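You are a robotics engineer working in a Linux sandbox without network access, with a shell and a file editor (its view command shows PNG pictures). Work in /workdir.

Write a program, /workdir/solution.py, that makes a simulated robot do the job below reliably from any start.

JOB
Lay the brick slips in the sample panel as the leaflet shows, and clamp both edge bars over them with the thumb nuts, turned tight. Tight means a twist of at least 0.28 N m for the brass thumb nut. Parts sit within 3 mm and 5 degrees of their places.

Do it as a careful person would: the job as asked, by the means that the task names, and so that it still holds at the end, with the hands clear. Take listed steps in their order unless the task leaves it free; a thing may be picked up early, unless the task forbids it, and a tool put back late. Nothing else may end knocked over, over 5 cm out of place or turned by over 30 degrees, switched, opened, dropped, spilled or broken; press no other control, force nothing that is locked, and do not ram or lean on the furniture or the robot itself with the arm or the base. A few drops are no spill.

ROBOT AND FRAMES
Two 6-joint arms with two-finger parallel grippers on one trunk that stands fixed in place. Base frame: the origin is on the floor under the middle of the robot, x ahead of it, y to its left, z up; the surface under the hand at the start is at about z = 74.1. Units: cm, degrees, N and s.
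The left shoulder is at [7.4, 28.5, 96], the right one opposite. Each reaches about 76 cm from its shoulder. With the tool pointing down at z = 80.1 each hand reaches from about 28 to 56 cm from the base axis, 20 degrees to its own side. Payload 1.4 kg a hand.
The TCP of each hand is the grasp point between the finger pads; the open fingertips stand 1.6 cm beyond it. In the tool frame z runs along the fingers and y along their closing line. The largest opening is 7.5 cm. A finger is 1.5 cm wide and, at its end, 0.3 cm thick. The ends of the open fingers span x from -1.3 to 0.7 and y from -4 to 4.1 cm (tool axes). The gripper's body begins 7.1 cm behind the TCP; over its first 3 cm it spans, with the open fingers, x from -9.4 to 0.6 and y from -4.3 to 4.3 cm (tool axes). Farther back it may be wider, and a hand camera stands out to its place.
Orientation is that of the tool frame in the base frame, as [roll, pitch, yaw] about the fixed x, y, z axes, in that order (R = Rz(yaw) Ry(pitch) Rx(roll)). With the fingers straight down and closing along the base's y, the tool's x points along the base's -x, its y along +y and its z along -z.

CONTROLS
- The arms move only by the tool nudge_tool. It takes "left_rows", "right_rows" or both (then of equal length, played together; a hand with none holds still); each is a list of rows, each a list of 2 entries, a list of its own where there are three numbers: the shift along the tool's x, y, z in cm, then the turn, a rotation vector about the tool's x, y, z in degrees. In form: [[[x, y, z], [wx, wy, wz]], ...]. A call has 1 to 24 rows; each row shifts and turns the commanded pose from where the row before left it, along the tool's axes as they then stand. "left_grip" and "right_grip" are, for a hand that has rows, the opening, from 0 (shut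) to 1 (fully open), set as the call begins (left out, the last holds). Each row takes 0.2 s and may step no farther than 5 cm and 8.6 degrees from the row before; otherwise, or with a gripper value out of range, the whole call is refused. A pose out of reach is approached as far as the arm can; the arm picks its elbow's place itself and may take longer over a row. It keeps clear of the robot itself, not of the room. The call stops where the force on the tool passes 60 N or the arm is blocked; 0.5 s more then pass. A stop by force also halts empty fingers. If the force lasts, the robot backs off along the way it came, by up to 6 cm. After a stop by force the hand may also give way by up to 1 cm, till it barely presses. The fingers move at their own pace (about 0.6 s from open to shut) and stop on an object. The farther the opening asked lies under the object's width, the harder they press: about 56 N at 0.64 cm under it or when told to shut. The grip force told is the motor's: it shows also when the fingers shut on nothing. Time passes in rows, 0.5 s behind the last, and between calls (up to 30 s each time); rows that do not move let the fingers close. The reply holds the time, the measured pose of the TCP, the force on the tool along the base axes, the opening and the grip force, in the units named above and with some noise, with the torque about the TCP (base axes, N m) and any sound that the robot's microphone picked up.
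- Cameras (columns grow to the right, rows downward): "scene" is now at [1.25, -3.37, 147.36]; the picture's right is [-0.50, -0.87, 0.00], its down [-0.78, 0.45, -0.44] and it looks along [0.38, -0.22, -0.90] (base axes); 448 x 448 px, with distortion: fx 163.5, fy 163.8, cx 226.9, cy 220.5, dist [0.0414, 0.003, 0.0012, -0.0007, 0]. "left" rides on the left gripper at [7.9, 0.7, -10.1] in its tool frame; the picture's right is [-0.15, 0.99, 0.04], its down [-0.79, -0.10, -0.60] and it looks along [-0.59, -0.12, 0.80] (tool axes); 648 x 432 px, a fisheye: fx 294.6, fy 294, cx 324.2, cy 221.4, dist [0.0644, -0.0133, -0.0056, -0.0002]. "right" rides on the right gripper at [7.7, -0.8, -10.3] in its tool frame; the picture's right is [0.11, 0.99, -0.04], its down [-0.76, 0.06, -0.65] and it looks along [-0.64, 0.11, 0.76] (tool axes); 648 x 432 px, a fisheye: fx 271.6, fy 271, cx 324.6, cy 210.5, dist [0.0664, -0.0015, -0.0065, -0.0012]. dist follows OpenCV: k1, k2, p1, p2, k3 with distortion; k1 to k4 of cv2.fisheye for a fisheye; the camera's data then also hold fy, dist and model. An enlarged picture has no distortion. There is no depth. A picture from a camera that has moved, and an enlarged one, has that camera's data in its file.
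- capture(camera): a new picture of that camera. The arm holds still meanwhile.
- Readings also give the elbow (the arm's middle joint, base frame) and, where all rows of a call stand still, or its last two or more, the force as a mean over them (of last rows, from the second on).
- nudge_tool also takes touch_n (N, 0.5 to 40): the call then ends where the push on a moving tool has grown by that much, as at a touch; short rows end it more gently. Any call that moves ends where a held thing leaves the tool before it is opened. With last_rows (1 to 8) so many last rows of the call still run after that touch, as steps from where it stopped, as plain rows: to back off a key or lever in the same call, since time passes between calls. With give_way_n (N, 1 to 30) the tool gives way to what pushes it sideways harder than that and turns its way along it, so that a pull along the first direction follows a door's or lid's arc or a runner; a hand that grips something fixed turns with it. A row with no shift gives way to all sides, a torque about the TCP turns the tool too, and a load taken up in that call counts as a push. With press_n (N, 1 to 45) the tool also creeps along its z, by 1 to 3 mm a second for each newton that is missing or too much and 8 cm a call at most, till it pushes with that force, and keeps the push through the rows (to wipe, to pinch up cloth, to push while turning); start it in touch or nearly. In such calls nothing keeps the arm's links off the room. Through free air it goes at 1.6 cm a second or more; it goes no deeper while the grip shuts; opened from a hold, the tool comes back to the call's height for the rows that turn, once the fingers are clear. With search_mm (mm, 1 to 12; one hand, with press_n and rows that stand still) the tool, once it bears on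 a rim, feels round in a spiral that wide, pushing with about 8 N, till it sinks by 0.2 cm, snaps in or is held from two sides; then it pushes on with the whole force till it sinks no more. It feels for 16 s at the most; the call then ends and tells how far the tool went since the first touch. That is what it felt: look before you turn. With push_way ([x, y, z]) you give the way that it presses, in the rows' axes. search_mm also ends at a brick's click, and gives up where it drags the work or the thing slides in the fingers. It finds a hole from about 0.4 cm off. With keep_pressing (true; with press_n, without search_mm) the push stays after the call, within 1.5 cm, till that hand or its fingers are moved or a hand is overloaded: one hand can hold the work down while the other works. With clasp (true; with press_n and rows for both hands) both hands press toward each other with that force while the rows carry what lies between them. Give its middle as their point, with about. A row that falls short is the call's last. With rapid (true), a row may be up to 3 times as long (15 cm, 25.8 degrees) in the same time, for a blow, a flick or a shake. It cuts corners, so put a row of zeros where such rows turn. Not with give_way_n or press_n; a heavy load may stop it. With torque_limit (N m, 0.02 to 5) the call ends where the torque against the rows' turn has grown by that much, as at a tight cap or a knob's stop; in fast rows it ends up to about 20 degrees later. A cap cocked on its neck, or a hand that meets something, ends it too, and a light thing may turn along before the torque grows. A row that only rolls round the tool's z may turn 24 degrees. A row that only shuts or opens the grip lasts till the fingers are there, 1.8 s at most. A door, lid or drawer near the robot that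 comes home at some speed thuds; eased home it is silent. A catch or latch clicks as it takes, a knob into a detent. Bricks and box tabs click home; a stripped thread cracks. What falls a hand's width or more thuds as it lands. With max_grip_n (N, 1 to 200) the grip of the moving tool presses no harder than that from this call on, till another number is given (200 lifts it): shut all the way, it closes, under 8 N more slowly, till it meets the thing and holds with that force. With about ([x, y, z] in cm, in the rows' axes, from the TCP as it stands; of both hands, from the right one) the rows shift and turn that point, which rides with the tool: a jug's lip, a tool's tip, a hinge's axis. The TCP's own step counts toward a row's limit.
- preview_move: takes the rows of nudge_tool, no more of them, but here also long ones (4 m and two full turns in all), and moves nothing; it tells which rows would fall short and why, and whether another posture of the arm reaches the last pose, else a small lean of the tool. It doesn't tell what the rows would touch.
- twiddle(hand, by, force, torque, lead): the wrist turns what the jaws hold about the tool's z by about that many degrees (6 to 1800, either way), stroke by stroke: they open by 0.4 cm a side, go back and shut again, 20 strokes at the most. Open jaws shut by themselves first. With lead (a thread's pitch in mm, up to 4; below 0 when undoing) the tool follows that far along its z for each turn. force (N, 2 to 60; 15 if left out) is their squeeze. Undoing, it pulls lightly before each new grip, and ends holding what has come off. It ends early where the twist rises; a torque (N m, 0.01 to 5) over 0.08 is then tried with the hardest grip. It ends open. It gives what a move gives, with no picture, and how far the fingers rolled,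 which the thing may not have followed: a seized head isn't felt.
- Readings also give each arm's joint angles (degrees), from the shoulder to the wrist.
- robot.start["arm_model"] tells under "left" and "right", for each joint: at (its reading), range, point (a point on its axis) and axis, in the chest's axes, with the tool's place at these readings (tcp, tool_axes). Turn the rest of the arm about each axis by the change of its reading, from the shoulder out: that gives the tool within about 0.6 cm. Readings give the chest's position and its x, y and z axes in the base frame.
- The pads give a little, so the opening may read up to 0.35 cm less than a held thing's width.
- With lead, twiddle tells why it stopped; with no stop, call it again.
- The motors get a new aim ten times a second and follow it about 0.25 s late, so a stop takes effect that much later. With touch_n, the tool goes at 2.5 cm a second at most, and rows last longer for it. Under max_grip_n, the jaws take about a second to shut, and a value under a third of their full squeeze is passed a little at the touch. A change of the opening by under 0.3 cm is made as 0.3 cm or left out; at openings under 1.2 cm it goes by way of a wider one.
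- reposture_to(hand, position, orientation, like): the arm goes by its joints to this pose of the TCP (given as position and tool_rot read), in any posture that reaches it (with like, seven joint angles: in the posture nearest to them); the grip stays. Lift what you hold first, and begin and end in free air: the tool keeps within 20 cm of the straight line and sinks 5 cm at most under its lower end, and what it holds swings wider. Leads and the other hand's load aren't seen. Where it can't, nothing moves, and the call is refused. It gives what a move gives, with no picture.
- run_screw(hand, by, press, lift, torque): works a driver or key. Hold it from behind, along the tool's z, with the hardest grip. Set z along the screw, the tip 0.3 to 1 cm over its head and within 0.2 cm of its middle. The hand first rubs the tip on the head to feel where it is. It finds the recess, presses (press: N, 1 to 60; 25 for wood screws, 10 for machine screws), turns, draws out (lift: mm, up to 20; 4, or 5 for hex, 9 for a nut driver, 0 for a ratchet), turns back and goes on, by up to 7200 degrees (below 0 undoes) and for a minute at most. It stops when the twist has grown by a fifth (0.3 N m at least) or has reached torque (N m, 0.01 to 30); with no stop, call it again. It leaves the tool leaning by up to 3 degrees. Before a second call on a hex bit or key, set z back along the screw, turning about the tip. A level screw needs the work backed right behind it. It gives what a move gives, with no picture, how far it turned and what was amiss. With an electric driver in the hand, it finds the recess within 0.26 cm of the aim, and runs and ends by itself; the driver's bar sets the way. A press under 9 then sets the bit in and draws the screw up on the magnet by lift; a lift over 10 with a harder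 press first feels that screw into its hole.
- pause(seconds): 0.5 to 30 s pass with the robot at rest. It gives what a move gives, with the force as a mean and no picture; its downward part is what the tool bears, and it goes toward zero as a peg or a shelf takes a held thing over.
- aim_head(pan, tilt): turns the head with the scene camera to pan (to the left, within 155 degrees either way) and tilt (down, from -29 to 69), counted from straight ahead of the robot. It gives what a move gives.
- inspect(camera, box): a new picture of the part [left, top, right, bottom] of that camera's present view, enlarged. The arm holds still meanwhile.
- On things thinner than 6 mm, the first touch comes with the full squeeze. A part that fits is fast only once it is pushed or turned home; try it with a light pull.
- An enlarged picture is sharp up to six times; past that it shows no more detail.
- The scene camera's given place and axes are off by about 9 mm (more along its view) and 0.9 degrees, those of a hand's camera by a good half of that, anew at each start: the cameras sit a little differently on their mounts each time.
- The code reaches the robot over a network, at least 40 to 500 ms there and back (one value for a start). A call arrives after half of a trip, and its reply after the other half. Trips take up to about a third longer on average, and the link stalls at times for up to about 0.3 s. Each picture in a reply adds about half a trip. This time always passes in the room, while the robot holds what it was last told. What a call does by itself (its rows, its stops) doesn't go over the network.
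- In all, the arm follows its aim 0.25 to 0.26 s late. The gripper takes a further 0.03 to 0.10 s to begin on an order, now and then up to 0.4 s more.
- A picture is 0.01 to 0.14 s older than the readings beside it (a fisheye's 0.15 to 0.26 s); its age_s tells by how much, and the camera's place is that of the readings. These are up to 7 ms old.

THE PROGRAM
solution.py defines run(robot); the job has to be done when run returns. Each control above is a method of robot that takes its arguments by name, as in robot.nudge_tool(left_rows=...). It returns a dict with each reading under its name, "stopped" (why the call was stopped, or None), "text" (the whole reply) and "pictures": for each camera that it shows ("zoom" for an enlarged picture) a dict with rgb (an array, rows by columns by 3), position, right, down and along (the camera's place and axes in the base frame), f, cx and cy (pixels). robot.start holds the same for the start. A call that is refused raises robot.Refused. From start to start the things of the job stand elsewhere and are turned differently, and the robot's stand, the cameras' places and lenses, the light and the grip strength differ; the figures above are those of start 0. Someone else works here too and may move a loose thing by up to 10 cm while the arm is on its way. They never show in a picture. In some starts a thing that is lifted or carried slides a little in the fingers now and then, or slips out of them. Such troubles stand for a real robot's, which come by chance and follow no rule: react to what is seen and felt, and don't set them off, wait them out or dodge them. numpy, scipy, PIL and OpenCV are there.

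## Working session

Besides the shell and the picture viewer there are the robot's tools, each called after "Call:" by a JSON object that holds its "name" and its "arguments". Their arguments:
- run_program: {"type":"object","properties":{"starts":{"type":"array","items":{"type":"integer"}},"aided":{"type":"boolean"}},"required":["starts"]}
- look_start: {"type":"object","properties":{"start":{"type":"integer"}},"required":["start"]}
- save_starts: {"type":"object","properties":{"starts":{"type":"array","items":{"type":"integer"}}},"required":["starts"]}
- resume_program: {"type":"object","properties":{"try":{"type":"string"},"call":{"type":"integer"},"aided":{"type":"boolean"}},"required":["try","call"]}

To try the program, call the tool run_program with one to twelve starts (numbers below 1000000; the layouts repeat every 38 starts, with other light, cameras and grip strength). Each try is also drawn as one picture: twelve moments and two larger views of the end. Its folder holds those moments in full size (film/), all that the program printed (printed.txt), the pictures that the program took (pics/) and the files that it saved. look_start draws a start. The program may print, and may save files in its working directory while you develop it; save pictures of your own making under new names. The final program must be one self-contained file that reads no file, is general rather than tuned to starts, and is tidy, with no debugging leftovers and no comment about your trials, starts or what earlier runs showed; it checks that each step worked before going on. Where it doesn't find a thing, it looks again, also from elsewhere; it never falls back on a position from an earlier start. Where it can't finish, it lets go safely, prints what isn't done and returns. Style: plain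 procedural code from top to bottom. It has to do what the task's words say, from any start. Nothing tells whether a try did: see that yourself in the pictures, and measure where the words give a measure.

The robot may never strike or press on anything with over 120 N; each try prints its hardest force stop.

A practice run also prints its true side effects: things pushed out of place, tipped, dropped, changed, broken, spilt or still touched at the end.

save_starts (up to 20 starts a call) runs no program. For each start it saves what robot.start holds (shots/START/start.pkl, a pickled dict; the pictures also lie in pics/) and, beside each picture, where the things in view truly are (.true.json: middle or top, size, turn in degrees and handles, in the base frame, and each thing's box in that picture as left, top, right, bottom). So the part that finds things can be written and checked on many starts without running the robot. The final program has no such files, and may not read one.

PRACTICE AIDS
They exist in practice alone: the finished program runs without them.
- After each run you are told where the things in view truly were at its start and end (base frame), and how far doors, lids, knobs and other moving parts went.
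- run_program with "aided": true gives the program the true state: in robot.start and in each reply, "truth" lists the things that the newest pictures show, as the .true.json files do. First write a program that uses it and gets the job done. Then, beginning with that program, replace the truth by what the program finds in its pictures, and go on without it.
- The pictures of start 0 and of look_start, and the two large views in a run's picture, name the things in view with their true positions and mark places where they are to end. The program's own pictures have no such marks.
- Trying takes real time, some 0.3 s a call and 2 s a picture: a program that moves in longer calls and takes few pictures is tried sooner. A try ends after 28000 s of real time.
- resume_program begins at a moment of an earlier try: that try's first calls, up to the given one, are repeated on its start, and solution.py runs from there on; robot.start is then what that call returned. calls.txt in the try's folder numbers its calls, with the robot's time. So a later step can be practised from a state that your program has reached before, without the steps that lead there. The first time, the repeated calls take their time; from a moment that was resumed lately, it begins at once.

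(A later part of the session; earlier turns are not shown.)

```bash
cd /workdir && cat src/f_skills.py
```

```text
# ---------------------------------------------------------------- handling parts

FOUND = 0.42


def fit_panel(picture, hand, guess):
    """The panel's pose as this arm sees it."""
    near = apply(inv(guess), hand_pose(hand)[:3, 3])
    for shift, turn in ((0.2, 0.5), (0.7, 1.0)):
        panel, score = fit(picture, guess, panel_edges, (shift, shift, 0.2, 0.4, 0.4, turn), near)
        if score > 0.3:
            return panel
    raise Trouble("the panel is not where it was")


def sight_part(robot, hand, part, shift, turn):
    """Brings a loose part's pose up to date from the hand's camera."""
    picture, tilt = look(robot, hand), 4 if part.get("perched") else 0.4
    spread = np.array([shift, shift, 0.15 + 0.2 * shift, tilt, tilt, turn])
    fits = []
    for widening in (1, 1.6, 2.5, 0.5):
        fits.append(fit_part(picture, part["kind"], part["pose"], widening * spread))
        T, score = max(fits, key=lambda found: found[1])
        if score > 0.6:
            break
    if score < FOUND:
        forget(part)
        raise Trouble(f"the {part['kind']} is not where it was")
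    part["pose"] = T


def check_grip(hand, kind):
    if abs(arms[hand]["opening"] + 0.12 - size_of(kind)[1]) > 0.45:
        raise Trouble(f"the {kind} is not in the fingers")


def sight_load(robot, hand, high_up=False):
    """Measures how the part sits in the fingers. The smallest change that explains the picture
    is taken, the more so close to the panel: a turn between the pads first, then a slide. Gives
    the picture, with the part masked."""
    load, picture = arms[hand]["load"], look(robot, hand)
    kind, pads = load["kind"], apply(inv(load["pose"]), FINGERTIP - (0, 0, 0.4))
    check_grip(hand, kind)
    changes = [((0.006, 0.003, 0.003, 0.05, 2, 0.05), 0), ((0.25, 0.05, 0.18, 0.4, 3, 0.3), 0.005 if high_up else 0.06),
               ((1.2, 0.1, 0.5, 1.5, 8, 0.5), 0.08)]
    if kind == "thumb nut":
        changes[1:] = [((0.2, 0.2, 0.05, 0.5, 0.5, 0), 0.04)]
    best, seen = 0.25, hand_pose(hand) @ load["pose"]
    for spread, margin in changes:
        T, score = fit_part(picture, kind, hand_pose(hand) @ load["pose"], spread, pads)
        if score > best + margin:
            best, seen = score, T
        if best > max(load["score"] - 0.12, 0.52) and (margin or not high_up):
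            break
    if best < 0.3 and kind != "thumb nut":
        raise Trouble(f"the {kind} sits badly in the fingers")
    load.update(pose=inv(hand_pose(hand)) @ seen, score=max(load["score"], best))
    blot(picture, apply(seen, corners(kind)), 4)
    return picture


def grasp(robot, hand, part, grip):
    """Goes down to a loose part by sight and shuts the fingers on it."""
    kind = part["kind"]
    travel(robot, hand, raised(part["pose"] @ grip, 6), opening_for(kind))
    sight_part(robot, hand, part, 0.8, 3)
    move(robot, hand, raised(part["pose"] @ grip, 2.2))
    sight_part(robot, hand, part, 0.25, 1)
    goal = part["pose"] @ grip
    settle(robot, hand, raised(goal, 2.2), 0.25, 1.2, 1.5)
    move(robot, hand, goal, touch_n=25)
    for across in (0.6, 0.2 if kind == "thumb nut" else 0.35):
        too_low = max(gap(hand_pose(hand), goal)[2], 0)
        settle(robot, hand, raised(goal, -too_low - 0.15), across, 0.32, 2, 5)
    if not is_within(gap(hand_pose(hand), raised(goal, -0.3)), 0.6, 0.65, 3):
        raise Trouble(f"the fingers do not get round the {kind}")
    set_opening(robot, hand, 0)
    check_grip(hand, kind)


def pick_up(robot, hand, part, grip):
    grasp(robot, hand, part, grip)
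    held = inv(hand_pose(hand)) @ part["pose"]
    held[1, 3] = 0
    arms[hand]["load"] = {"kind": part["kind"], "pose": held, "score": 0}
    forget(part)
    move(robot, hand, raised(hand_pose(hand), 4))
    sight_load(robot, hand, high_up=True)


def open_and_leave(robot, hand, width):
    """Takes the strain off the arm, opens just enough to let go, and rises."""
    send(robot, hand, [arms[hand]["read"]] * 5, width + 0.45)
    arms[hand]["load"] = None
    move(robot, hand, raised(hand_pose(hand), 5.5))


def line_up(robot, hand, panel, target, across):
    """Brings the held part to a pose in free air, given in the panel's frame, by sight. Gives
    the panel's pose as last seen."""
    load = arms[hand]["load"]
    move(robot, hand, panel @ target @ inv(load["pose"]))
    for _ in range(4):
        panel = fit_panel(sight_load(robot, hand), hand, panel)
        miss = gap(hand_pose(hand) @ load["pose"], panel @ target)
        if is_within(miss, across, 0.4, 3) and abs(miss[5]) * size_of(load["kind"])[0] < 100 * across:
            break
        settle(robot, hand, panel @ target @ inv(load["pose"]), 0.8 * across, 0.33, 0.6, 4)
    return panel


def carry_over(robot, hand, target):
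    """Brings the held part well above a pose in the panel's frame. Gives the panel's pose as seen."""
    load = arms[hand]["load"]
    travel(robot, hand, world["panel"] @ raised(target, 3.8) @ inv(load["pose"]))
    panel = fit_panel(sight_load(robot, hand, high_up=True), hand, world["panel"])
    settle(robot, hand, panel @ raised(target, 3.8) @ inv(load["pose"]), 0.25, 0.9, 1)
    return panel


def sight_seated(robot, hand, kind, panel, target, doubt):
    """Looks at a part just let go. Gives the panel's pose, the part's pose on it, and whether
    resting on the pocket's rim explains the picture better, by doubt, than lying flat."""
    picture = look(robot, hand)
    around = dict(picture, usable=picture["usable"].copy())
    blot(around, apply(panel @ target, corners(kind, 0.3)), 2)
    panel = fit_panel(around, hand, panel)
    stances = [(np.eye(4), 0)]
    for out in [(1, 0, 0), (-1, 0, 0), (0, 1, 0), (0, -1, 0)] * (kind != "edge bar"):
        slope = np.degrees(0.74 / abs(size_of(kind) @ out))
        stances.append((pose(0.42 * np.array(out) + (0, 0, 0.37), slope * np.cross(out, (0, 0, 1))), doubt + 0.06 * abs(out[1])))
    fits = [fit_part(picture, kind, panel @ target @ stance, (0.1, 0.1, 0.02, 0.1, 0.1, 0.6), loose=False) for stance, _ in stances]
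    best = np.argmax([score - handicap for (_, score), (_, handicap) in zip(fits, stances)])
    if fits[best][1] < 0.3:
        raise Trouble(f"the {kind} is not seen in its place")
    return panel, inv(panel) @ fits[best][0], best > 0


def bed_in(robot, hand, seat, panel, target, grip):
    """Checks that a part lies flat in its seat, and draws it in with the fingertips if it doesn't."""
    kind = SEATS[seat][0]
    for doubt in (0.05, 0.15, 0.2):
        panel, T, perched = sight_seated(robot, hand, kind, panel, target, doubt)
        if not perched:
            world["seated"][seat] = T
            return
        set_opening(robot, hand, 0)
        depth = size_of(kind)[2] - apply(grip, FINGERTIP)[2]
        draw(robot, hand, panel @ T @ raised(grip, depth), gap(panel @ T, panel @ target)[:3] * [1.2, 1.2, 0])
    raise Trouble(f"the {kind} rests on the rim of its pocket")


def seat_load(robot, hand, seat, target):
    """Lowers the held slip or bar into its seat and lets go."""
    load = arms[hand]["load"]
    kind, panel = load["kind"], carry_over(robot, hand, target)
    mouth, across = (2.35, 0.1) if kind == "edge bar" else (1.3, 0.14)
    for _ in range(4):
        panel = line_up(robot, hand, panel, raised(target, mouth), across)
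        # With a deep grip the fingertips come down on the ribs before the slip reaches the floor.
        tips = apply(inv(load["pose"]), finger_points(0))[:, 2].min()
        rest = 0 if kind == "edge bar" else max(0.75 * world["scale"] - tips, 0)
        for above in np.linspace(mouth, rest - 0.1, round(2 * mouth) + 1)[1:]:
            goal = panel @ raised(target, above) @ inv(load["pose"])
            if not move(robot, hand, goal, touch_n=25) or gap(goal, hand_pose(hand))[2] > 0.7:
                break
        panel = fit_panel(sight_load(robot, hand), hand, panel)
        miss = apply(inv(panel @ target) @ hand_pose(hand) @ load["pose"], corners(kind)[:4]) - corners(kind)[:4]
        if miss[:, 2].max() < rest + 0.35 and np.abs(miss[:, :2].mean(0)).max() < 0.25:
            break
    else:
        move(robot, hand, raised(hand_pose(hand), 4))
        raise Trouble(f"the {kind} does not go into its place")
    open_and_leave(robot, hand, size_of(kind)[1])
    bed_in(robot, hand, seat, panel, target, inv(load["pose"]))


def set_down(robot, hand, spot):
    """Puts the held part on a free spot of the table."""
    load = arms[hand]["load"]
    travel(robot, hand, raised(spot, 4) @ inv(load["pose"]))
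    check_grip(hand, load["kind"])
    with suppress(Trouble):
        sight_load(robot, hand)
    move(robot, hand, raised(spot, 1.5) @ inv(load["pose"]))
    move(robot, hand, raised(spot, -0.3) @ inv(load["pose"]), touch_n=25)
    world["parts"].append({"kind": load["kind"], "pose": spot})
    open_and_leave(robot, hand, size_of(load["kind"])[1] + 1)


def draw(robot, hand, touch, shift):
    """Presses the shut fingers down at a pose, draws them along and rises. Gives how far they went."""
    arm = arms[hand]
    move(robot, hand, raised(touch, 1.2))
    move(robot, hand, raised(touch, -0.2), touch_n=25)
    shares = np.linspace(0, 1, int(4 + length(shift) / 0.7))
    if send(robot, hand, [arm["aim"]] * 4, push=xyz(z=-7)):
        send(robot, hand, [pose(share * shift) @ arm["aim"] for share in shares], push=xyz(z=-7) + 4 * shift / length(shift))
    send(robot, hand, [arm["aim"]] * 4)
    gone = apply(hand_pose(hand) - touch, FINGERTIP) * [1, 1, 0]
    move(robot, hand, raised(hand_pose(hand), 5.5))
    return gone


def slide(robot, hand, part, press, shift):
    """Draws a part over the table under the shut fingers."""
    travel(robot, hand, raised(part["pose"] @ press, 5), 0)
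    sight_part(robot, hand, part, 0.8, 3)
    before = part["pose"]
    part["pose"] = pose(draw(robot, hand, before @ press, shift)) @ before
    sight_part(robot, hand, part, 1.0, 8)
    if length(gap(before, part["pose"])[:2]) < 0.3 * length(shift):
        raise Trouble(f"the {part['kind']} does not slide")


# ---------------------------------------------------------------- the thumb nuts

# The twist that counts as tight and the twist aimed at, in N m beyond that of a nut running free.
TIGHT, TWIST_AIM = 0.3, 0.4
# The least and the most turning that brings a nut down on its bar.
NUT_RUN = (1100, 2900)
NUT_GRIP = tip_pose((-0.25, 0, 0.65))


def round_nut(hand, nut, turns):
    """The hand's poses round a nut at these angles."""
    return nut @ pose(turn=xyz(z=turns)) @ inv(arms[hand]["load"]["pose"])


def widest_stroke(hand, nut, grip):
    """The longest run of angles, clockwise, through which the hand turns easily round a nut."""
    turns = np.arange(360, -180, -6)
    cost = strain(hand, raised(nut, 0.4) @ pose(turn=xyz(z=turns)) @ grip, opening_for("thumb nut"))
    windows = [slice(first, first + count) for first in range(60) for count in (25, 21, 17, 13, 9, 5)]
    return turns[min(windows, key=lambda window: cost[window].max() + 150 / len(cost[window]))]


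def swing(robot, hand, nut, turns, opening, **options):
    aims = link_poses(hand, readings_for(hand, round_nut(hand, nut, turns))[0])[-1]
    return send(robot, hand, aims, opening, **options)


def start_nut(robot, hand, seat, turns):
    """Sets the held nut on its stud and turns it until a light pull does not lift it off. Gives
    the pose of its seat as this arm sees it."""
    arm, target = arms[hand], seat_pose(seat) @ pose(turn=(0, 0, turns[0]))
    panel = carry_over(robot, hand, target)
    for aside in ((0, 0), (0, 0), (0.25, 0), (-0.25, 0), (0, 0.25), (0, -0.25)):
        panel = line_up(robot, hand, panel, pose((*aside, 1.6)) @ target, 0.12)
        for above in (1.1, 0.7, 0.35):
            move(robot, hand, panel @ pose((*aside, above)) @ target @ inv(arm["load"]["pose"]), touch_n=25)
        nut = panel @ pose(xyz(*aside)) @ seat_pose(seat)
        swing(robot, hand, raised(nut, 0.4), turns[1:], 0, torque_limit=0.4)
        height = hand_pose(hand)[2, 3]
        send(robot, hand, [arm["read"]] * 6, push=xyz(z=5))
        holds = hand_pose(hand)[2, 3] < height + 0.5
        send(robot, hand, [arm["aim"]] * 3)
        if holds:
            return panel @ seat_pose(seat)
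        swing(robot, hand, raised(nut, 2.2), np.r_[[turns[-1]] * 3, turns[::-1]], 0)
    raise Trouble("the thumb nut does not take the thread")


def fresh_grip(robot, hand, nut, turns):
    """Opens round a nut, turns back to the start of the stroke, shuts again and takes up the play."""
    now = turns[length(gap(hand_pose(hand), round_nut(hand, nut, turns))[:, 3:]).argmin()]
    back = np.linspace(now, turns[0], int(2 + (turns[0] - now) / 17))
    swing(robot, hand, nut, np.r_[now, now, back], opening_for("thumb nut"), rapid=True)
    settle(robot, hand, round_nut(hand, nut, turns[0]), 0.4, 0.45, 3, 3)
    swing(robot, hand, nut, turns[0] - np.r_[0, 0, 0, 0, 3], 0)
    check_grip(hand, "thumb nut")


def tighten(robot, hand, nut, turns, running):
    """Turns a nut on in small steps until the twist is reached or the pads slip. Tells whether it is tight."""
    fresh_grip(robot, hand, nut, turns)
    twists = [0, 0]
    for turn in np.arange(turns[0] - 5, max(turns[-1], turns[0] - 50), -2.5):
        swing(robot, hand, nut, [turn], 0)
        twists.append(arms[hand]["twist"] - running)
        steady = np.convolve(twists, np.ones(3) / 3, "valid")
        runs_free, slips = len(steady) > 2 and steady[-1] < 0.1, steady[-1] < steady.max() - 0.07
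        if steady[-1] > TWIST_AIM or runs_free or slips:
            break
    return steady.max() > TIGHT


def run_down(robot, hand, seat, nut, turns, turned):
    """Runs a nut, already turned so far, down its stud stroke by stroke and turns it tight."""
    arm, running = arms[hand], []
    arm["load"] = {"kind": "thumb nut", "pose": inv(NUT_GRIP)}
    part = {"kind": "thumb nut", "pose": world["panel"] @ seat_pose(seat)}
    world["parts"].append(part)
    try:
        for turned in range(turned, NUT_RUN[1], np.ptp(turns)):
            fresh_grip(robot, hand, nut, turns)
            if turned < NUT_RUN[0]:
                free = swing(robot, hand, nut, turns[2::2], 0, torque_limit=0.35, rapid=True)
            else:
                free = swing(robot, hand, nut, turns[1:], 0, torque_limit=0.22)
            if free and arm["twist"] < np.median(running + [arm["twist"]]) + 0.12:
                running.append(arm["twist"])
            elif tighten(robot, hand, nut, turns, np.median(running or [0.1])):
                forget(part)
                world["seated"][seat] = seat_pose(seat)
                return
        raise Trouble("the thumb nut does not come tight")
    finally:
        open_and_leave(robot, hand, opening_for("thumb nut"))


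def screw_on(robot, hand, seat):
    """Screws the held nut onto its stud."""
    load = arms[hand]["load"]
    load["pose"] = pose(load["pose"][:3, 3]) @ DOWN
    turns = widest_stroke(hand, world["panel"] @ seat_pose(seat), inv(load["pose"]))
    run_down(robot, hand, seat, start_nut(robot, hand, seat, turns), turns, np.ptp(turns))


def finish_in_place(robot, hand, seat, target, grip):
    """Goes back to a part that lies at its seat, and beds it in or turns it tight."""
    kind = SEATS[seat][0]
    if kind == "thumb nut":
        turns = widest_stroke(hand, world["panel"] @ seat_pose(seat), NUT_GRIP)
        target, grip = seat_pose(seat), pose(turn=(0, 0, turns[0])) @ NUT_GRIP
    travel(robot, hand, raised(world["panel"] @ target @ grip, 5.5), opening_for(kind))
    panel = fit_panel(look(robot, hand), hand, world["panel"])
    if kind == "thumb nut":
        for above in (3, 0.3):
            settle(robot, hand, raised(panel @ target @ grip, above), 0.3, 0.5, 2)
        run_down(robot, hand, seat, panel @ target, turns, NUT_RUN[0])
    else:
        bed_in(robot, hand, seat, panel, target, grip)
```

```bash
cd /workdir && cat src/g_main.py; cat dev/hooks.py; cat tools/mk.sh exp/u.py tools/ed.py tools/lg.sh
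```

```text
# ---------------------------------------------------------------- the job

TRIES = 6
HEAD_AIMS = [(0, 60), (-20, 60), (20, 60), (0, 50), (0, 69), (-40, 60)]
# Where the hand cameras search, ahead of the robot and beside the panel's middle. The strip
# along the trunk, which the head camera can't see, comes first.
SEARCH_PLACES = [(19, -12), (19, 12), (19, -38), (19, 38)] + [(x, y) for x in (40, 62) for y in (-38, -12, 12, 38)]


def park_all(robot, but=None):
    for hand in SIDE:
        if hand != but:
            park(robot, hand)


def search(robot, place):
    """Looks for parts round a place on the table with a hand's camera."""
    yaw, back = (a.ravel() for a in np.meshgrid(np.arange(-120, 121, 15), (7, 12, 17)))
    views = tip_pose(place + (0, 0, 17), yaw) @ pose(xyz(back))
    views, back = (a[apply(views, [arms["left"]["mount"][:3, 3]])[:, 0, 0] > 17] for a in (views, back))
    costs = {hand: strain(hand, views) + 0.2 * back + variety(len(views)) for hand in SIDE}
    hand = min(SIDE, key=lambda hand: costs[hand].min())
    if costs[hand].min() < np.inf:
        park_all(robot, but=hand)
        travel(robot, hand, views[costs[hand].argmin()], FULL_OPENING)
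        view = plan_view([look(robot, hand)])
        rows, columns = np.indices(view["usable"].shape)
        view["usable"][np.hypot(columns - view["cx"], rows - view["cy"]) > 1.4 * view["f"]] = 0
        for leaflet in world["leaflets"]:
            blot(view, leaflet, 3)
        find_parts(view)


def look_over(robot):
    """Surveys the table, and searches with the hands for what is missing then."""
    map_obstacles()
    park_all(robot)
    survey(robot)
    for x, y in SEARCH_PLACES:
        if world["gauged"] and any(map(is_missing, KINDS)):
            map_obstacles()
            search(robot, xyz(x, y + world["panel"][1, 3], table_height()))


def face_panel(robot):
    map_obstacles()
    park_all(robot)
    pan, tilt = HEAD_AIMS[world["failures"]]
    robot.aim_head(pan=pan, tilt=tilt)
    find_panel(robot)


def calibrate(robot, hand):
    show_panel(robot, hand)
    solve_errors(hand)


def gauge(robot):
    """Measures the kit's scale by shutting the fingers on the slip that is easiest to reach."""
    choices = [(np.inf, None, None, None)]
    for part in world["parts"]:
        if part["kind"].endswith("slip"):
            map_obstacles(part)
            grips, poor = grips_for(part["kind"])
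            for hand in SIDE:
                cost = poor + grip_strain(hand, part["pose"] @ grips, FULL_OPENING) + variety(len(grips)) + variety(1)
                choices.append((cost.min() + (part["kind"] == "half slip"), hand, part, grips[cost.argmin()]))
    cost, hand, part, grip = min(choices, key=lambda choice: choice[0])
    if cost == np.inf:
        raise Trouble("no slip can be reached")
    map_obstacles(part)
    grasp(robot, hand, part, grip)
    width = arms[hand]["opening"] + PAD_GIVE
    open_and_leave(robot, hand, width + 1)
    park(robot, hand)
    set_scale(width / SIZE[part["kind"]][1])
    for hand in SIDE:
        solve_errors(hand)
    world.update(parts=[], gauged=True)


def best_plan(planner, parts):
    return min((planner(part) + (part,) for part in parts), key=lambda plan: plan[0])


def plan_room(blocked):
    """The move of a neighbour that does most to free a part that can't be reached."""
    plans, parts = [(np.inf,) * 6], world["parts"]
    for other in parts:
        distance = length(other["pose"][:3, 3] - blocked["pose"][:3, 3])
        if other is not blocked and distance < 28:
            cost, *rest = plan_move(other, away_from=blocked)
            forget(other)
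            plans.append((cost + distance / 5 + min(plan_move(blocked)[0], plan_slide(blocked)[0], 60), *rest, other))
            world["parts"] = parts
    return min(plans, key=lambda plan: plan[0])


def advance(robot, kind):
    """Makes the best next move toward seating a part of this kind: takes it if it can be gripped,
    or slides it to where it can, or else makes room round it."""
    parts = loose_parts(kind)
    cost, hand, grip, seat, target, part = best_plan(plan_move, parts)
    if cost == np.inf:
        cost, hand, press, shift, part = best_plan(plan_slide, parts)
        if cost < np.inf:
            map_obstacles(part)
            park_all(robot, but=hand)
            slide(robot, hand, part, press, shift)
            return
        cost, hand, grip, seat, target, part, _ = best_plan(plan_room, parts)
    if cost == np.inf:
        raise Trouble(f"no {kind} can be reached")
    map_obstacles(part)
    park_all(robot, but=hand)
    pick_up(robot, hand, part, grip)
    if seat is None:
        set_down(robot, hand, target)
    elif kind == "thumb nut":
        screw_on(robot, hand, seat)
    else:
        seat_load(robot, hand, seat, target)


def return_to(robot, part, seat):
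    """Finishes a part that was left or dropped at its seat."""
    forget(part)
    map_obstacles()
    grips, poor = grips_for(part["kind"])
    plans = []
    for hand in SIDE:
        cost, where = seat_strain(hand, part["kind"], [seat], grips)
        cost = cost + poor + variety(len(grips))
        plans.append((cost.min(), hand, where[cost.argmin()][1], grips[cost.argmin()]))
    _, hand, target, grip = min(plans, key=lambda plan: plan[0])
    park_all(robot, but=hand)
    finish_in_place(robot, hand, seat, target, grip)


def seat_one(robot, kind):
    """Brings one more part of this kind into a seat."""
    seats = open_seats(kind)
    for _ in range(10):
        at_seat = [(part, seat) for part in loose_parts(kind) for seat in seats for turn in same_looks(kind)
                   if is_within(gap(part["pose"], world["panel"] @ seat_pose(seat) @ turn), 0.8, 3, 8)]
        if at_seat and (world["failures"] < 3 or kind == "thumb nut"):
            return_to(robot, *at_seat[0])
        elif loose_parts(kind):
            advance(robot, kind)
        else:
            raise Trouble(f"no loose {kind} is in sight")
        if open_seats(kind) != seats:
            return
    raise Trouble(f"the {kind} gets no nearer to its place")


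def free_hand(robot, hand):
    """After a failed step: raises the hand and puts down what it still holds."""
    arm = arms[hand]
    map_obstacles()
    move(robot, hand, lifted(hand_pose(hand)))
    if arm["load"] and arm["opening"] > 0.5:
        kind, grip = arm["load"]["kind"], inv(arm["load"]["pose"])
        spots = free_spots(kind)
        cost = grip_strain(hand, spots @ grip, opening_for(kind)) + 0.05 * length(spots[:, :3, 3] - hand_pose(hand)[:3, 3])
        if not np.isfinite(cost).any():
            raise Trouble(f"there is no room to put the {kind} down")
        set_down(robot, hand, spots[np.argmin(cost + variety(len(cost)))])
    arm["load"] = None


def insist(robot, step, *arguments):
    """Does a step. Where it fails, the hands are freed, the table is looked over and it is tried again."""
    for world["failures"] in range(TRIES):
        try:
            if world["failures"] and "panel" in world:
                for hand in SIDE:
                    free_hand(robot, hand)
                look_over(robot)
            step(robot, *arguments)
            return
        except (Trouble, robot.Refused) as trouble:
            print(f"A step failed: {trouble}.")
    raise Trouble(f"the step failed {TRIES} times")


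def run(robot):
    for hand in SIDE:
        arms[hand] = {"push": np.zeros(3), "drag": np.zeros(6), "errors": np.zeros(len(ERROR_SPREAD)), "play": BASE_PLAY, "load": None}
        note(hand, robot.start)
        arms[hand].update(aim=arms[hand]["read"], mount=inv(arms[hand]["read"]) @ prepared(robot.start["pictures"][hand])["camera"])
    world.clear()
    world.update({"scale": 1.0, "gauged": False, "table height": ROUGH_TABLE_HEIGHT, "head error": np.eye(4), "parts": [], "seated": {},
                  "clutter": np.zeros(MAP_SHAPE), "table": map_points()[..., 0] > 25, "chance": np.random.default_rng(0)})
    try:
        insist(robot, face_panel)
        insist(robot, look_over)
        for hand in SIDE:
            insist(robot, calibrate, hand)
        insist(robot, gauge)
        for _ in range(2 * len(KINDS)):
            insist(robot, look_over)
            unfinished = [kind for kind in KINDS if open_seats(kind)]
            if not unfinished:
                break
            for _ in open_seats(unfinished[0]):
                insist(robot, seat_one, unfinished[0])
    except Trouble as trouble:
        print(f"Giving up: {trouble}.")
        for hand in SIDE:
            with suppress(Trouble, robot.Refused):
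                free_hand(robot, hand)
                park(robot, hand)
    undone = [f"{len(open_seats(kind))} x {kind}" for kind in KINDS if open_seats(kind)]
    print("Not done: " + ", ".join(undone) if undone else "The panel is laid and both thumb nuts are tight.")



# ======== development hooks (never part of the final file)
import pickle, sys, time, os
np.set_printoptions(suppress=True, precision=2, linewidth=170)
_LOG = open('out.txt', 'w'); _FITS = []; _N = [0]; _LAST = {}
def log(*a):
    print('[%d t%.0f]' % (_N[0], _LAST.get('t', 0)), *a, file=_LOG); _LOG.flush()
class Spy:
    def __init__(s, r): s.r = r; s.start = r.start; s.Refused = r.Refused
    def __getattr__(s, n):
        def f(**k):
            rep = getattr(s.r, n)(**k); _N[0] += 1
            for key in ('t', 'truth'):
                if key in rep: _LAST[key] = rep[key]
            if 't' in rep: _LAST['rep'] = rep
            if rep.get('stopped'): log('STOP', n, rep['stopped'])
            for key in rep:
                if 'sound' in key or 'heard' in key or 'reach' in key: log('SOUND', key, rep[key])
            if n == 'inspect' and k['camera'] == 'scene':
                p = dict(rep['pictures']['zoom']); p['rgb'] = cv2.imencode('.png', p['rgb'])[1]
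                pickle.dump(dict(n=_N[0], box=k['box'], pic=p, truth=rep.get('truth')), open('scene.pkl', 'ab'))
            return rep
        return f
def overlay(picture, T, model, text='', guess=None):
    im = picture['rgb'][..., ::-1].copy(); im[picture['usable'] == 0] //= 2
    for TT, col in ((guess, (255, 80, 0)), (T, (0, 200, 0))):
        if TT is None: continue
        E = model(apply(inv(TT), picture['camera'][:3, 3]))
        for p in project(picture, apply(TT, E[:, :3])):
            if np.abs(p).max() < 2000: cv2.circle(im, (int(p[0] * 16), int(p[1] * 16)), 12 if TT is T else 6, col, -1, cv2.LINE_AA, 4)
    cv2.putText(im, text, (100, im.shape[0] - 10), 0, .6, (0, 255, 255), 2)
    return im
_fit = fit
def fit(picture, guess, model, spread, pivot=(0, 0, 0), tint=None):
    T, s = _fit(picture, guess, model, spread, pivot, tint)
    who = sys._getframe(1).f_code.co_name; loc = sys._getframe(1).f_locals
    if picture.get('model') == 'fisheye':
        meta = {k: v for k, v in picture.items() if k not in ('rgb', 'channels', 'usable')}
        pickle.dump(dict(i=len(_FITS), who=who, up=sys._getframe(2).f_code.co_name, meta=meta, key=picture['rgb'][100:300:20, 200:400:20].tobytes(), usable=cv2.imencode('.png', picture['usable'])[1],
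                         guess=guess, spread=spread, pivot=pivot, T=T, s=s, kind=loc.get('kind'), loose=loc.get('loose'), scale=world['scale'], seated=dict(world['seated'])), open('cases.pkl', 'ab'))
    if picture.get('model') == 'fisheye':
        d = gap(pose(pivot), inv(guess) @ T @ pose(pivot))
        log('   fit#%d' % len(_FITS), who, '%.2f' % s, d)
        _FITS.append(0)
        pickle.dump(cv2.imencode('.jpg', overlay(picture, T, model, '#%d %s %.2f' % (len(_FITS) - 1, who, s)), [1, 85])[1], open('fits.pkl', 'ab'))
    return T, s
NAMES = {'yellow brick slip': 'yellow slip', 'red brick slip': 'red slip', 'brown half slip': 'half slip', 'edge bar': 'edge bar', 'brass thumb nut': 'thumb nut'}
def tpose(t): return pose(t['centre'][:2] + [t['foot_top_z'][0]], (0, 0, t['yaw'] + (90 if t['name'] == 'edge bar' else 0)))
def true_world(tr):
    tr = list({(t['name'], tuple(t['centre'])): t for t in tr if 'centre' in t}.values())
    pan = [t for t in tr if t['name'] == 'sample panel'][0]
    _LAST['pan'] = pan; world['panel'] = tpose(pan); world['table height'] = world['panel'][2, 3]; world.setdefault('scale', pan['size'][0] / 45.2); world.setdefault('seated', {})
    world['parts'] = [dict(kind=NAMES[t['name']], pose=tpose(t)) for t in tr if t['name'] in NAMES and t['foot_top_z'][0] < table_height() + .5]
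    H = np.zeros(MAP_SHAPE); P = np.concatenate([map_points(), H[..., None]], -1)
    for t in tr:
        if t['name'] not in NAMES and t is not pan:
            q = np.abs(apply(inv(tpose(t)), P)); s = np.array(t['size']); ins = (q[..., 0] < s[0] / 2) & (q[..., 1] < s[1] / 2)
            H = np.maximum(H, ins * s[2] * ((1 - q[..., 1] / (s[1] / 2)) if 'leaflet' in t['name'] else 1))
    world['clutter'] = H; world['table'] = P[..., 0] > 17
def true_off(kind, t):
    for x in _LAST.get('truth') or []:
        if x['name'] == 'sample panel': _LAST['pan'] = x
    c = [x for x in _LAST.get('truth') or [] if NAMES.get(x['name']) == kind]
    if not c or 'pan' not in _LAST: return None
    return min([np.r_[apply(inv(tpose(_LAST['pan'])), x['centre']) - t[:3, 3] - (0, 0, size_of(kind)[2] / 2), x['tilt']] for x in c], key=lambda v: length(v[:3]))
def _wrap(name, after):
    f = globals()[name]
    def g(*a, **k):
        n = _N[0]
        try: r = f(*a, **k)
        except Trouble as e: log('TROUBLE in', name, e); raise
        after(r, _N[0] - n, *a, **k); return r
    globals()[name] = g
_wrap('settle', lambda r, n, robot, h, goal, *a, **k: n and log('  settle', r, n, gap(hand_pose(h), goal)))
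_wrap('move', lambda r, n, robot, h, goal, **k: log('  move', gap(hand_pose(h), goal), 'lead', gap(arms[h]['read'], arms[h]['aim'])[:3], _LAST['rep'][h + '_force']))
_wrap('line_up', lambda r, n, robot, h, p, t, *a: log('  lined', n, gap(t, inv(r) @ hand_pose(h) @ arms[h]['load']['pose']), 'true', true_off(arms[h]['load']['kind'], t)))
_wrap('pick_up', lambda r, n, robot, h, part, grip: log('PICKED', h, part['kind'], n, 'vs plan', gap(np.eye(4), grip @ arms[h]['load']['pose']), 'open', arms[h]['opening'], size_of(part['kind'])[1]))
_wrap('seat_load', lambda r, n, robot, h, seat, t: log('SEATED', h, seat, n, gap(t, world['seated'][seat]) if seat in world['seated'] else None, 'true', true_off(SEATS[seat][0], t)))
_wrap('swing', lambda r, n, robot, h, nut, turns, op, **k: log('  swing', r, n, '%.0f' % turns[-1], gap(round_nut(h, nut, turns[-1]), hand_pose(h)), 'Tz', arms[h]['twist'], arms[h]['opening'], _LAST['rep'][h + '_force']))
_wrap('start_nut', lambda r, n, robot, h, seat, turns: log('STARTED', h, seat, n, turns[0], turns[-1], 'true', true_off('thumb nut', seat_pose(seat))))
_wrap('screw_on', lambda r, n, robot, h, seat: log('SCREWED', h, seat, n))
_wrap('slide', lambda r, n, robot, h, part, press, shift: log('SLID', h, part['kind'], n, shift, part['pose'][:2, 3]))
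_wrap('set_down', lambda r, n, robot, h, spot: log('SETDOWN', h, n, spot[:2, 3]))
_wrap('travel', lambda r, n, robot, h, goal, *a: log('  travel', h, n, goal[:3, 3], arms[h]['joints'].round()))
_wrap('solve_errors', lambda r, n, h: log('CALIBRATED', h, '%.3f' % world['scale'], 'play %.2f' % arms[h]['play'], arms[h]['errors'].round(1)))
_wrap('sight_seated', lambda r, n, robot, h, kind, p, t, d: r[2] and log('PERCHED', gap(t, r[1]), 'true', true_off(kind, t)))
_adv = advance
def advance(robot, kind):
    pickle.dump((_N[0], {k: v for k, v in world.items() if k not in ('heights', 'heights with margin', 'room', 'views')}, {h: {k: v for k, v in a.items() if k != 'sights'} for h, a in arms.items()}), gzip.open('states.pkl.gz', 'ab'))
    log('ADVANCE', kind)
    return _adv(robot, kind)
import gzip

def _parts(): return [(p['kind'][0], p['pose'][:2, 3].round(1).tolist(), *(['perched'] if p.get('perched') else [])) for p in world['parts']]
_wrap('survey', lambda r, n, robot: log('SURVEY', sorted(world['seated']), world['panel'][:3, 3], _parts(), 'MISSING' * any(map(is_missing, KINDS))))
_wrap('search', lambda r, n, robot, place: log('SEARCH', place, n, _parts()))
_wrap('gauge', lambda r, n, robot: log('GAUGED', '%.3f' % world['scale'], table_height()))
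_wrap('return_to', lambda r, n, robot, part, seat: log('RETURNED', seat))
_wrap('seat_one', lambda r, n, robot, kind: None)
_wrap('tighten', lambda r, n, robot, h, nut, turns, running: log('TIGHTEN', r, n, running, arms[h]['twist']))
#!/bin/bash
# mk.sh exp [state.pkl]
cd /workdir; cat src/[a-g]_*.py dev/hooks.py $1 > solution.py
if [ -n "$2" ]; then python3 -c "
import zlib,base64,sys
print('\nimport zlib,base64\nSTATE=zlib.decompress(base64.b64decode(%r))'%base64.b64encode(zlib.compress(open('$2','rb').read())))" >> solution.py; fi
cd /tmp; python3 -c "exec(open('/workdir/solution.py').read())"

_run=run
def run(robot): _run(Spy(robot))
import re
def sub(f,a,b,n=1):
    s=open(f).read();assert a in s,(f,a);open(f,'w').write(s.replace(a,b,n))
def subfn(f,name,new):
    s=open(f).read()
    i=s.index('\ndef %s('%name)+1;m=re.search(r'\n\n\n',s[i:]);j=i+m.start() if m else len(s)
    open(f,'w').write(s[:i]+new.strip('\n')+s[j:] if new else s[:i]+s[j+3:])
A,B,C,D,E,F,G=['/workdir/src/'+n+'.py' for n in 'a_geom b_vision c_survey d_plan e_arm f_skills g_main'.split()]
#!/bin/bash
awk -F'[][ ]' -v a=$2 -v b=$3 '$2>=a && $2<=b' /workdir/runs/$1/out.txt | cut -c1-${4:-135}
```

```bash
cd /workdir && cat src/c_survey.py
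```

```text
# ---------------------------------------------------------------- finding things

FAR_ABOVE = np.array([1, 0, 1e3])
MAP_BORDER = 80
CLUTTER_HEIGHT = 5.5
LOOKS = {"yellow slip": "yellow", "red slip": "red", "half slip": "red", "edge bar": "grey", "thumb nut": "brass"}
# What a part must show at least: its weakest side, its fit, the share of it in view and the share in its colour.
SIGNS = {"yellow slip": (0.03, 0.35, 0.65, 0.9), "red slip": (0.03, 0.35, 0.65, 0.95), "half slip": (0.25, 0.5, 0.75, 0.9),
         "edge bar": (0.03, 0.58, 0.65, 0.7), "thumb nut": (0.03, 0.62, 0.9, 0.15)}


def plan_view(pictures):
    """Joins pictures taken from one place into one that looks straight down. At the height of
    the parts' tops it has two pixels to each cell of the map."""
    eye, cell, level = pictures[0]["camera"][:3, 3], MAP_CELL / 2, table_height() + 1.4
    points = xyz(*np.indices(2 * np.array(MAP_SHAPE))) * cell + (*MAP_CORNER, level)
    rgb, usable = np.zeros(points.shape, np.uint8), np.zeros(points.shape[:2], np.uint8)
    for picture in pictures:
        pixels = project(picture, points)
        seen = sample(cv2.erode(picture["usable"], disc(2), borderValue=0), pixels) > 0
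        rgb[seen], usable[seen] = sample(picture["rgb"], pixels)[seen], 1
    cy, cx = (eye[:2] - MAP_CORNER) / cell
    view = prepared(dict(rgb=rgb, position=eye, right=(0, 1, 0), down=(1, 0, 0), along=(0, 0, -1),
                         f=(eye[2] - level) / cell, cx=cx, cy=cy))
    view["usable"] = cv2.erode(usable, disc(3))
    blot(view, TRUNK, 5)
    return view


def edge_maps(view):
    """Maps of how clear an edge there is, for normals 15 degrees apart."""
    slope, maps = np.stack(np.gradient(view["channels"], axis=(0, 1)), -1), []
    for angle in np.radians(np.arange(0, 180, 15)):
        across, along = length(slope @ (np.cos(angle), np.sin(angle))), length(slope @ (np.sin(angle), -np.cos(angle)))
        clear = np.where(view["usable"], across ** 2 / (across ** 2 + 4 * along ** 2 + 0.02 ** 2), 0.2)
        maps.append(np.pad(cv2.GaussianBlur(np.float32(clear), (0, 0), 1.2)[::2, ::2], MAP_BORDER))
    return maps


def best_places(maps, edges, turns, where=True, least=0.0):
    """Tries a flat edge model all over the map. Gives the poses where it matches, the best first.
    Even the weakest of its four sides has to be clearer than least."""
    best, best_turn = np.zeros((2, *MAP_SHAPE))
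    normals = np.degrees(np.arctan2(edges[:, 7], edges[:, 6]))
    sides = np.round(normals / 90).astype(int) % 4
    for turn in turns:
        clear = np.zeros((4, *MAP_SHAPE), np.float32)
        cells = np.round(apply(pose(turn=(0, 0, turn)), edges[:, :3]) / MAP_CELL).astype(int) + MAP_BORDER
        for (x, y, _), normal, side in zip(cells, normals, sides):
            clear[side] += maps[round((normal + turn) / 15) % 12][x:x + MAP_SHAPE[0], y:y + MAP_SHAPE[1]]
        clear /= np.bincount(sides)[:, None, None]
        score = clear.mean(0) * (clear.min(0) > least) * where
        best, best_turn = np.maximum(best, score), np.where(score > best, turn, best_turn)
    peak = (best == cv2.dilate(best, disc(5))) & (best > 0)
    return pose(xyz(*map_points()[peak].T, table_height()), xyz(z=best_turn[peak]))[np.argsort(-best[peak])]


def head_view(robot):
    """The table as the head camera sees it, from a row of enlarged pictures."""
    lens, pictures = robot.start["pictures"]["scene"], []
    width = int(0.84 * lens["f"])
    top = int(lens["cy"] - 0.42 * width)
    for left in np.linspace(0, lens["rgb"].shape[1] - width, 4).astype(int).tolist():
        picture = prepared(robot.inspect(camera="scene", box=[left, top, left + width, top + width])["pictures"]["zoom"])
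        pictures.append(dict(picture, camera=world["head error"] @ picture["camera"]))
    return plan_view(pictures)


def on_map(view, image):
    """What an image of the view shows at each cell of the table top."""
    return sample(np.float32(image), project(view, xyz(*np.moveaxis(map_points(), -1, 0), table_height())))


def table_colour(view):
    bare = (on_map(view, view["usable"]) > 0.9) & world["table"]
    if bare.sum() < 100:
        raise Trouble("the table is not in sight")
    return np.percentile(on_map(view, view["channels"])[bare], 40, axis=0)


def colours(view):
    """The view's channels against the grey of the panel, whatever the camera's colour cast."""
    return cv2.GaussianBlur(view["channels"], (0, 0), 1) - table_colour(view) + world["table tint"]


def has_colour(kind, colour):
    light, warm, red = np.moveaxis(colour, -1, 0)
    if LOOKS[kind] == "grey":
        return (light < 0) & (np.hypot(warm + 0.04, 1.5 * (red + 0.01)) < 0.1)
    if LOOKS[kind] == "red":
        return (red > 0.07) & (red > 0.62 * warm)
    return (warm > 0.06) & (red < 0.62 * warm)


def guess_panel(maps):
    return best_places(maps, panel_edges(FAR_ABOVE)[::3], np.arange(-180, 0, 2))[0]


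def set_scale(scale):
    """A larger kit lies farther from the head camera."""
    world["panel"][:3, 3] = world["head"] + (world["panel"][:3, 3] - world["head"]) * scale / world["scale"]
    world.update({"scale": scale, "table height": world["panel"][2, 3]})


def find_panel(robot):
    """Finds the panel. That it lies level gives the error of the head camera's axes, and the
    table's rough height gives a rough scale."""
    view = head_view(robot)
    maps, eye, fits = edge_maps(view), view["camera"][:3, 3], []
    for world["scale"] in np.arange(0.88, 1.16, 0.03):
        fits.append((*fit(view, guess_panel(maps), panel_edges, (0.7, 0.7, 1.5, 0.7, 0.7, 1)), world["scale"]))
    panel, score, world["scale"] = max(fits, key=lambda found: found[1])
    if score < 0.4:
        raise Trouble("the panel is not in sight")
    world["table tint"] = table_colour(view) - top_colour(view, "panel", panel)
    error = pose(eye, np.degrees(np.cross(panel[:3, 2], (0, 0, 1)))) @ pose(-eye)
    world.update({"panel": error @ panel, "head": eye, "head error": error})
    set_scale(world["scale"] * (eye[2] - table_height()) / (eye[2] - world["panel"][2, 3]))


def find_leaflets(view):
    """The standing leaflets, each as the four corners of its foot and the two of its ridge."""
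    colour, tint = on_map(view, colours(view)), world["table tint"][1:]
    paper = (length(colour[..., 1:] - 0.17 * tint) < 0.36 * length(tint)) & (colour[..., 0] > -0.25)
    paper &= (on_map(view, view["usable"]) > 0.9) & ~map_patch(apply(world["panel"], corners("panel", 1.2)))
    leaflets = []
    for outline in cv2.findContours(cv2.morphologyEx(np.uint8(paper), cv2.MORPH_OPEN, np.ones((3, 3))), cv2.RETR_EXTERNAL, cv2.CHAIN_APPROX_SIMPLE)[0]:
        hull = MAP_CORNER + MAP_CELL * cv2.approxPolyDP(cv2.convexHull(outline), 2.5, True)[:, 0, ::-1]
        if cv2.contourArea(outline) * MAP_CELL ** 2 > 80 and hull[:, 0].min() > 35:
            sides = np.roll(hull, -1, 0) - hull
            front = np.argmax(sides[:, 1] - 2 * np.abs(sides[:, 0]) - 3 * (hull[:, 0] + sides[:, 0] / 2))
            along = xyz(*sides[front]) / length(sides[front])
            back = np.cross(along, (0, 0, 1)) * np.clip(length(sides[front]), 38, 50)
            profile = np.array([0 * back, 0.46 * back, 0.23 * back + xyz(z=0.63 * length(back))])
            leaflets.append(xyz(*hull[front], table_height()) + np.r_[profile, profile + xyz(*sides[front])])
    return leaflets


def share(view, mask, kind, T):
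    """How much of a part's top lies on the mask."""
    return sample(np.float32(mask), top_pixels(view, kind, T)).mean()


def footprint(kind, T, margin=0.0):
    return map_patch(apply(T, corners(kind, margin)))


def candidates(view):
    """What has the outline and the colour of a part, as (score, kind, pose), the best first."""
    maps, colour, found = edge_maps(view), colours(view), []
    near = length(map_points() - world["panel"][:2, 3]) < 70
    for kind in filter(is_missing, KINDS):
        least_clear, least_score, least_seen, least_coloured = SIGNS[kind]
        coloured, edges = has_colour(kind, colour) & (view["usable"] > 0), part_edges(kind, FAR_ABOVE, False)
        where = near & (cv2.blur(np.float32(coloured), (13, 13))[::2, ::2] > 0.7 * least_coloured)
        for guess in best_places(maps, edges, np.arange(0, 1 if kind == "thumb nut" else 180, 3), where, least_clear)[:16]:
            T, score = fit(view, guess, lambda _: edges, (0.4, 0.4, 0.5, 0, 0, 2 * (kind != "thumb nut")))
            seen = share(view, view["usable"], kind, T)
            if score > least_score and seen > least_seen and share(view, coloured, kind, T) > least_coloured * seen:
                found.append((score + 0.3 * seen, kind, T))
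    return sorted(found, key=lambda candidate: -candidate[0])


def add_part(part):
    """Notes a loose part, if one of its kind is missing and it isn't one that is known already."""
    kind, cells = part["kind"], footprint(part["kind"], part["pose"])
    seated = [footprint(SEATS[seat][0], world["panel"] @ T, 0.6) for seat, T in world["seated"].items() if LOOKS[SEATS[seat][0]] == LOOKS[kind]]
    loose = [footprint(other["kind"], other["pose"]) for other in world["parts"] if LOOKS[other["kind"]] == LOOKS[kind]]
    if is_missing(kind) and all((cells & np.any(known, 0)).sum() < most * cells.sum() for known, most in ((seated, 0.8), (loose, 0.3))):
        world["parts"].append(part)


def find_parts(view):
    """Notes the loose parts in a view. One that lies on the panel is nearer the camera by its height."""
    for _, kind, T in candidates(view):
        support = np.percentile(panel_heights()[footprint(kind, T, -0.6)], [20, 80]).mean()
        ray = apply(T, xyz(z=size_of(kind)[2])) - view["camera"][:3, 3]
        add_part({"kind": kind, "pose": pose(ray / ray[2] * (table_height() + support - T[2, 3])) @ T, "perched": support > 0})


def map_table(view):
    """Maps the bare table, and as clutter the leaflets and whatever else is not of the kit."""
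    colour, tint = colours(view), world["table tint"][1:]
    smooth = length(np.concatenate(np.gradient(colour, axis=(0, 1)), -1)) < 0.02
    seen = on_map(view, view["usable"]) > 0.9
    bare = seen & (on_map(view, smooth & (colour[..., 1:] @ tint > 0.5 * tint @ tint)) > 0.9)
    panel = footprint("panel", world["panel"], 4)
    kit = np.any([footprint(part["kind"], part["pose"], 2.6) for part in world["parts"]] + [panel], 0)
    _, labels = cv2.connectedComponents(cv2.morphologyEx(np.uint8(bare | panel), cv2.MORPH_OPEN, disc(3)))
    top = np.uint8(map_patch(map_points()[labels == map_value(labels, world["panel"][:3, 3])]))
    things = cv2.morphologyEx(np.uint8(seen & ~bare & ~kit) & cv2.erode(top, disc(5 / MAP_CELL)), cv2.MORPH_OPEN, disc(2))
    world["table"], world["clutter"] = (bare | kit) & (cv2.erode(top, disc(2)) > 0), CLUTTER_HEIGHT * things
    for leaflet in world["leaflets"]:
        rise = leaflet[2] - leaflet[0]
        height = rise[2] * (1 - np.abs((map_points() - leaflet[2, :2]) @ rise[:2]) / (rise[:2] @ rise[:2]))
        world["clutter"] = np.maximum(world["clutter"], map_patch(leaflet) * height)


def survey(robot):
    """Brings all that is known of the table up to date from the head camera. What is hidden from
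    it, or still shows its colour, stays where it was."""
    view = head_view(robot)
    guesses = (world["panel"], guess_panel(edge_maps(view)))
    panel, score = max((fit(view, guess, panel_edges, (0.5, 0.5, 0, 0, 0, 1)) for guess in guesses), key=lambda found: found[1])
    if score > 0.3 and not is_within(gap(world["panel"], panel), 0.3, 1, 0.6):
        world["panel"] = panel
    world["leaflets"] = find_leaflets(view)
    for leaflet in world["leaflets"]:
        blot(view, leaflet, 3)
    colour = colours(view)
    possible = {kind: has_colour(kind, colour) | (view["usable"] == 0) for kind in KINDS}

    def presence(kind, T):
        return share(view, possible[kind], kind, T) / SIGNS[kind][3]

    world["seated"] = {seat: T for seat, T in world["seated"].items() if presence(SEATS[seat][0], world["panel"] @ T) > 0.25}
    known, world["parts"] = world["parts"], []
    find_parts(view)
    for part in known:
        if presence(part["kind"], part["pose"]) > 0.8:
            add_part(part)
    map_table(view)
```

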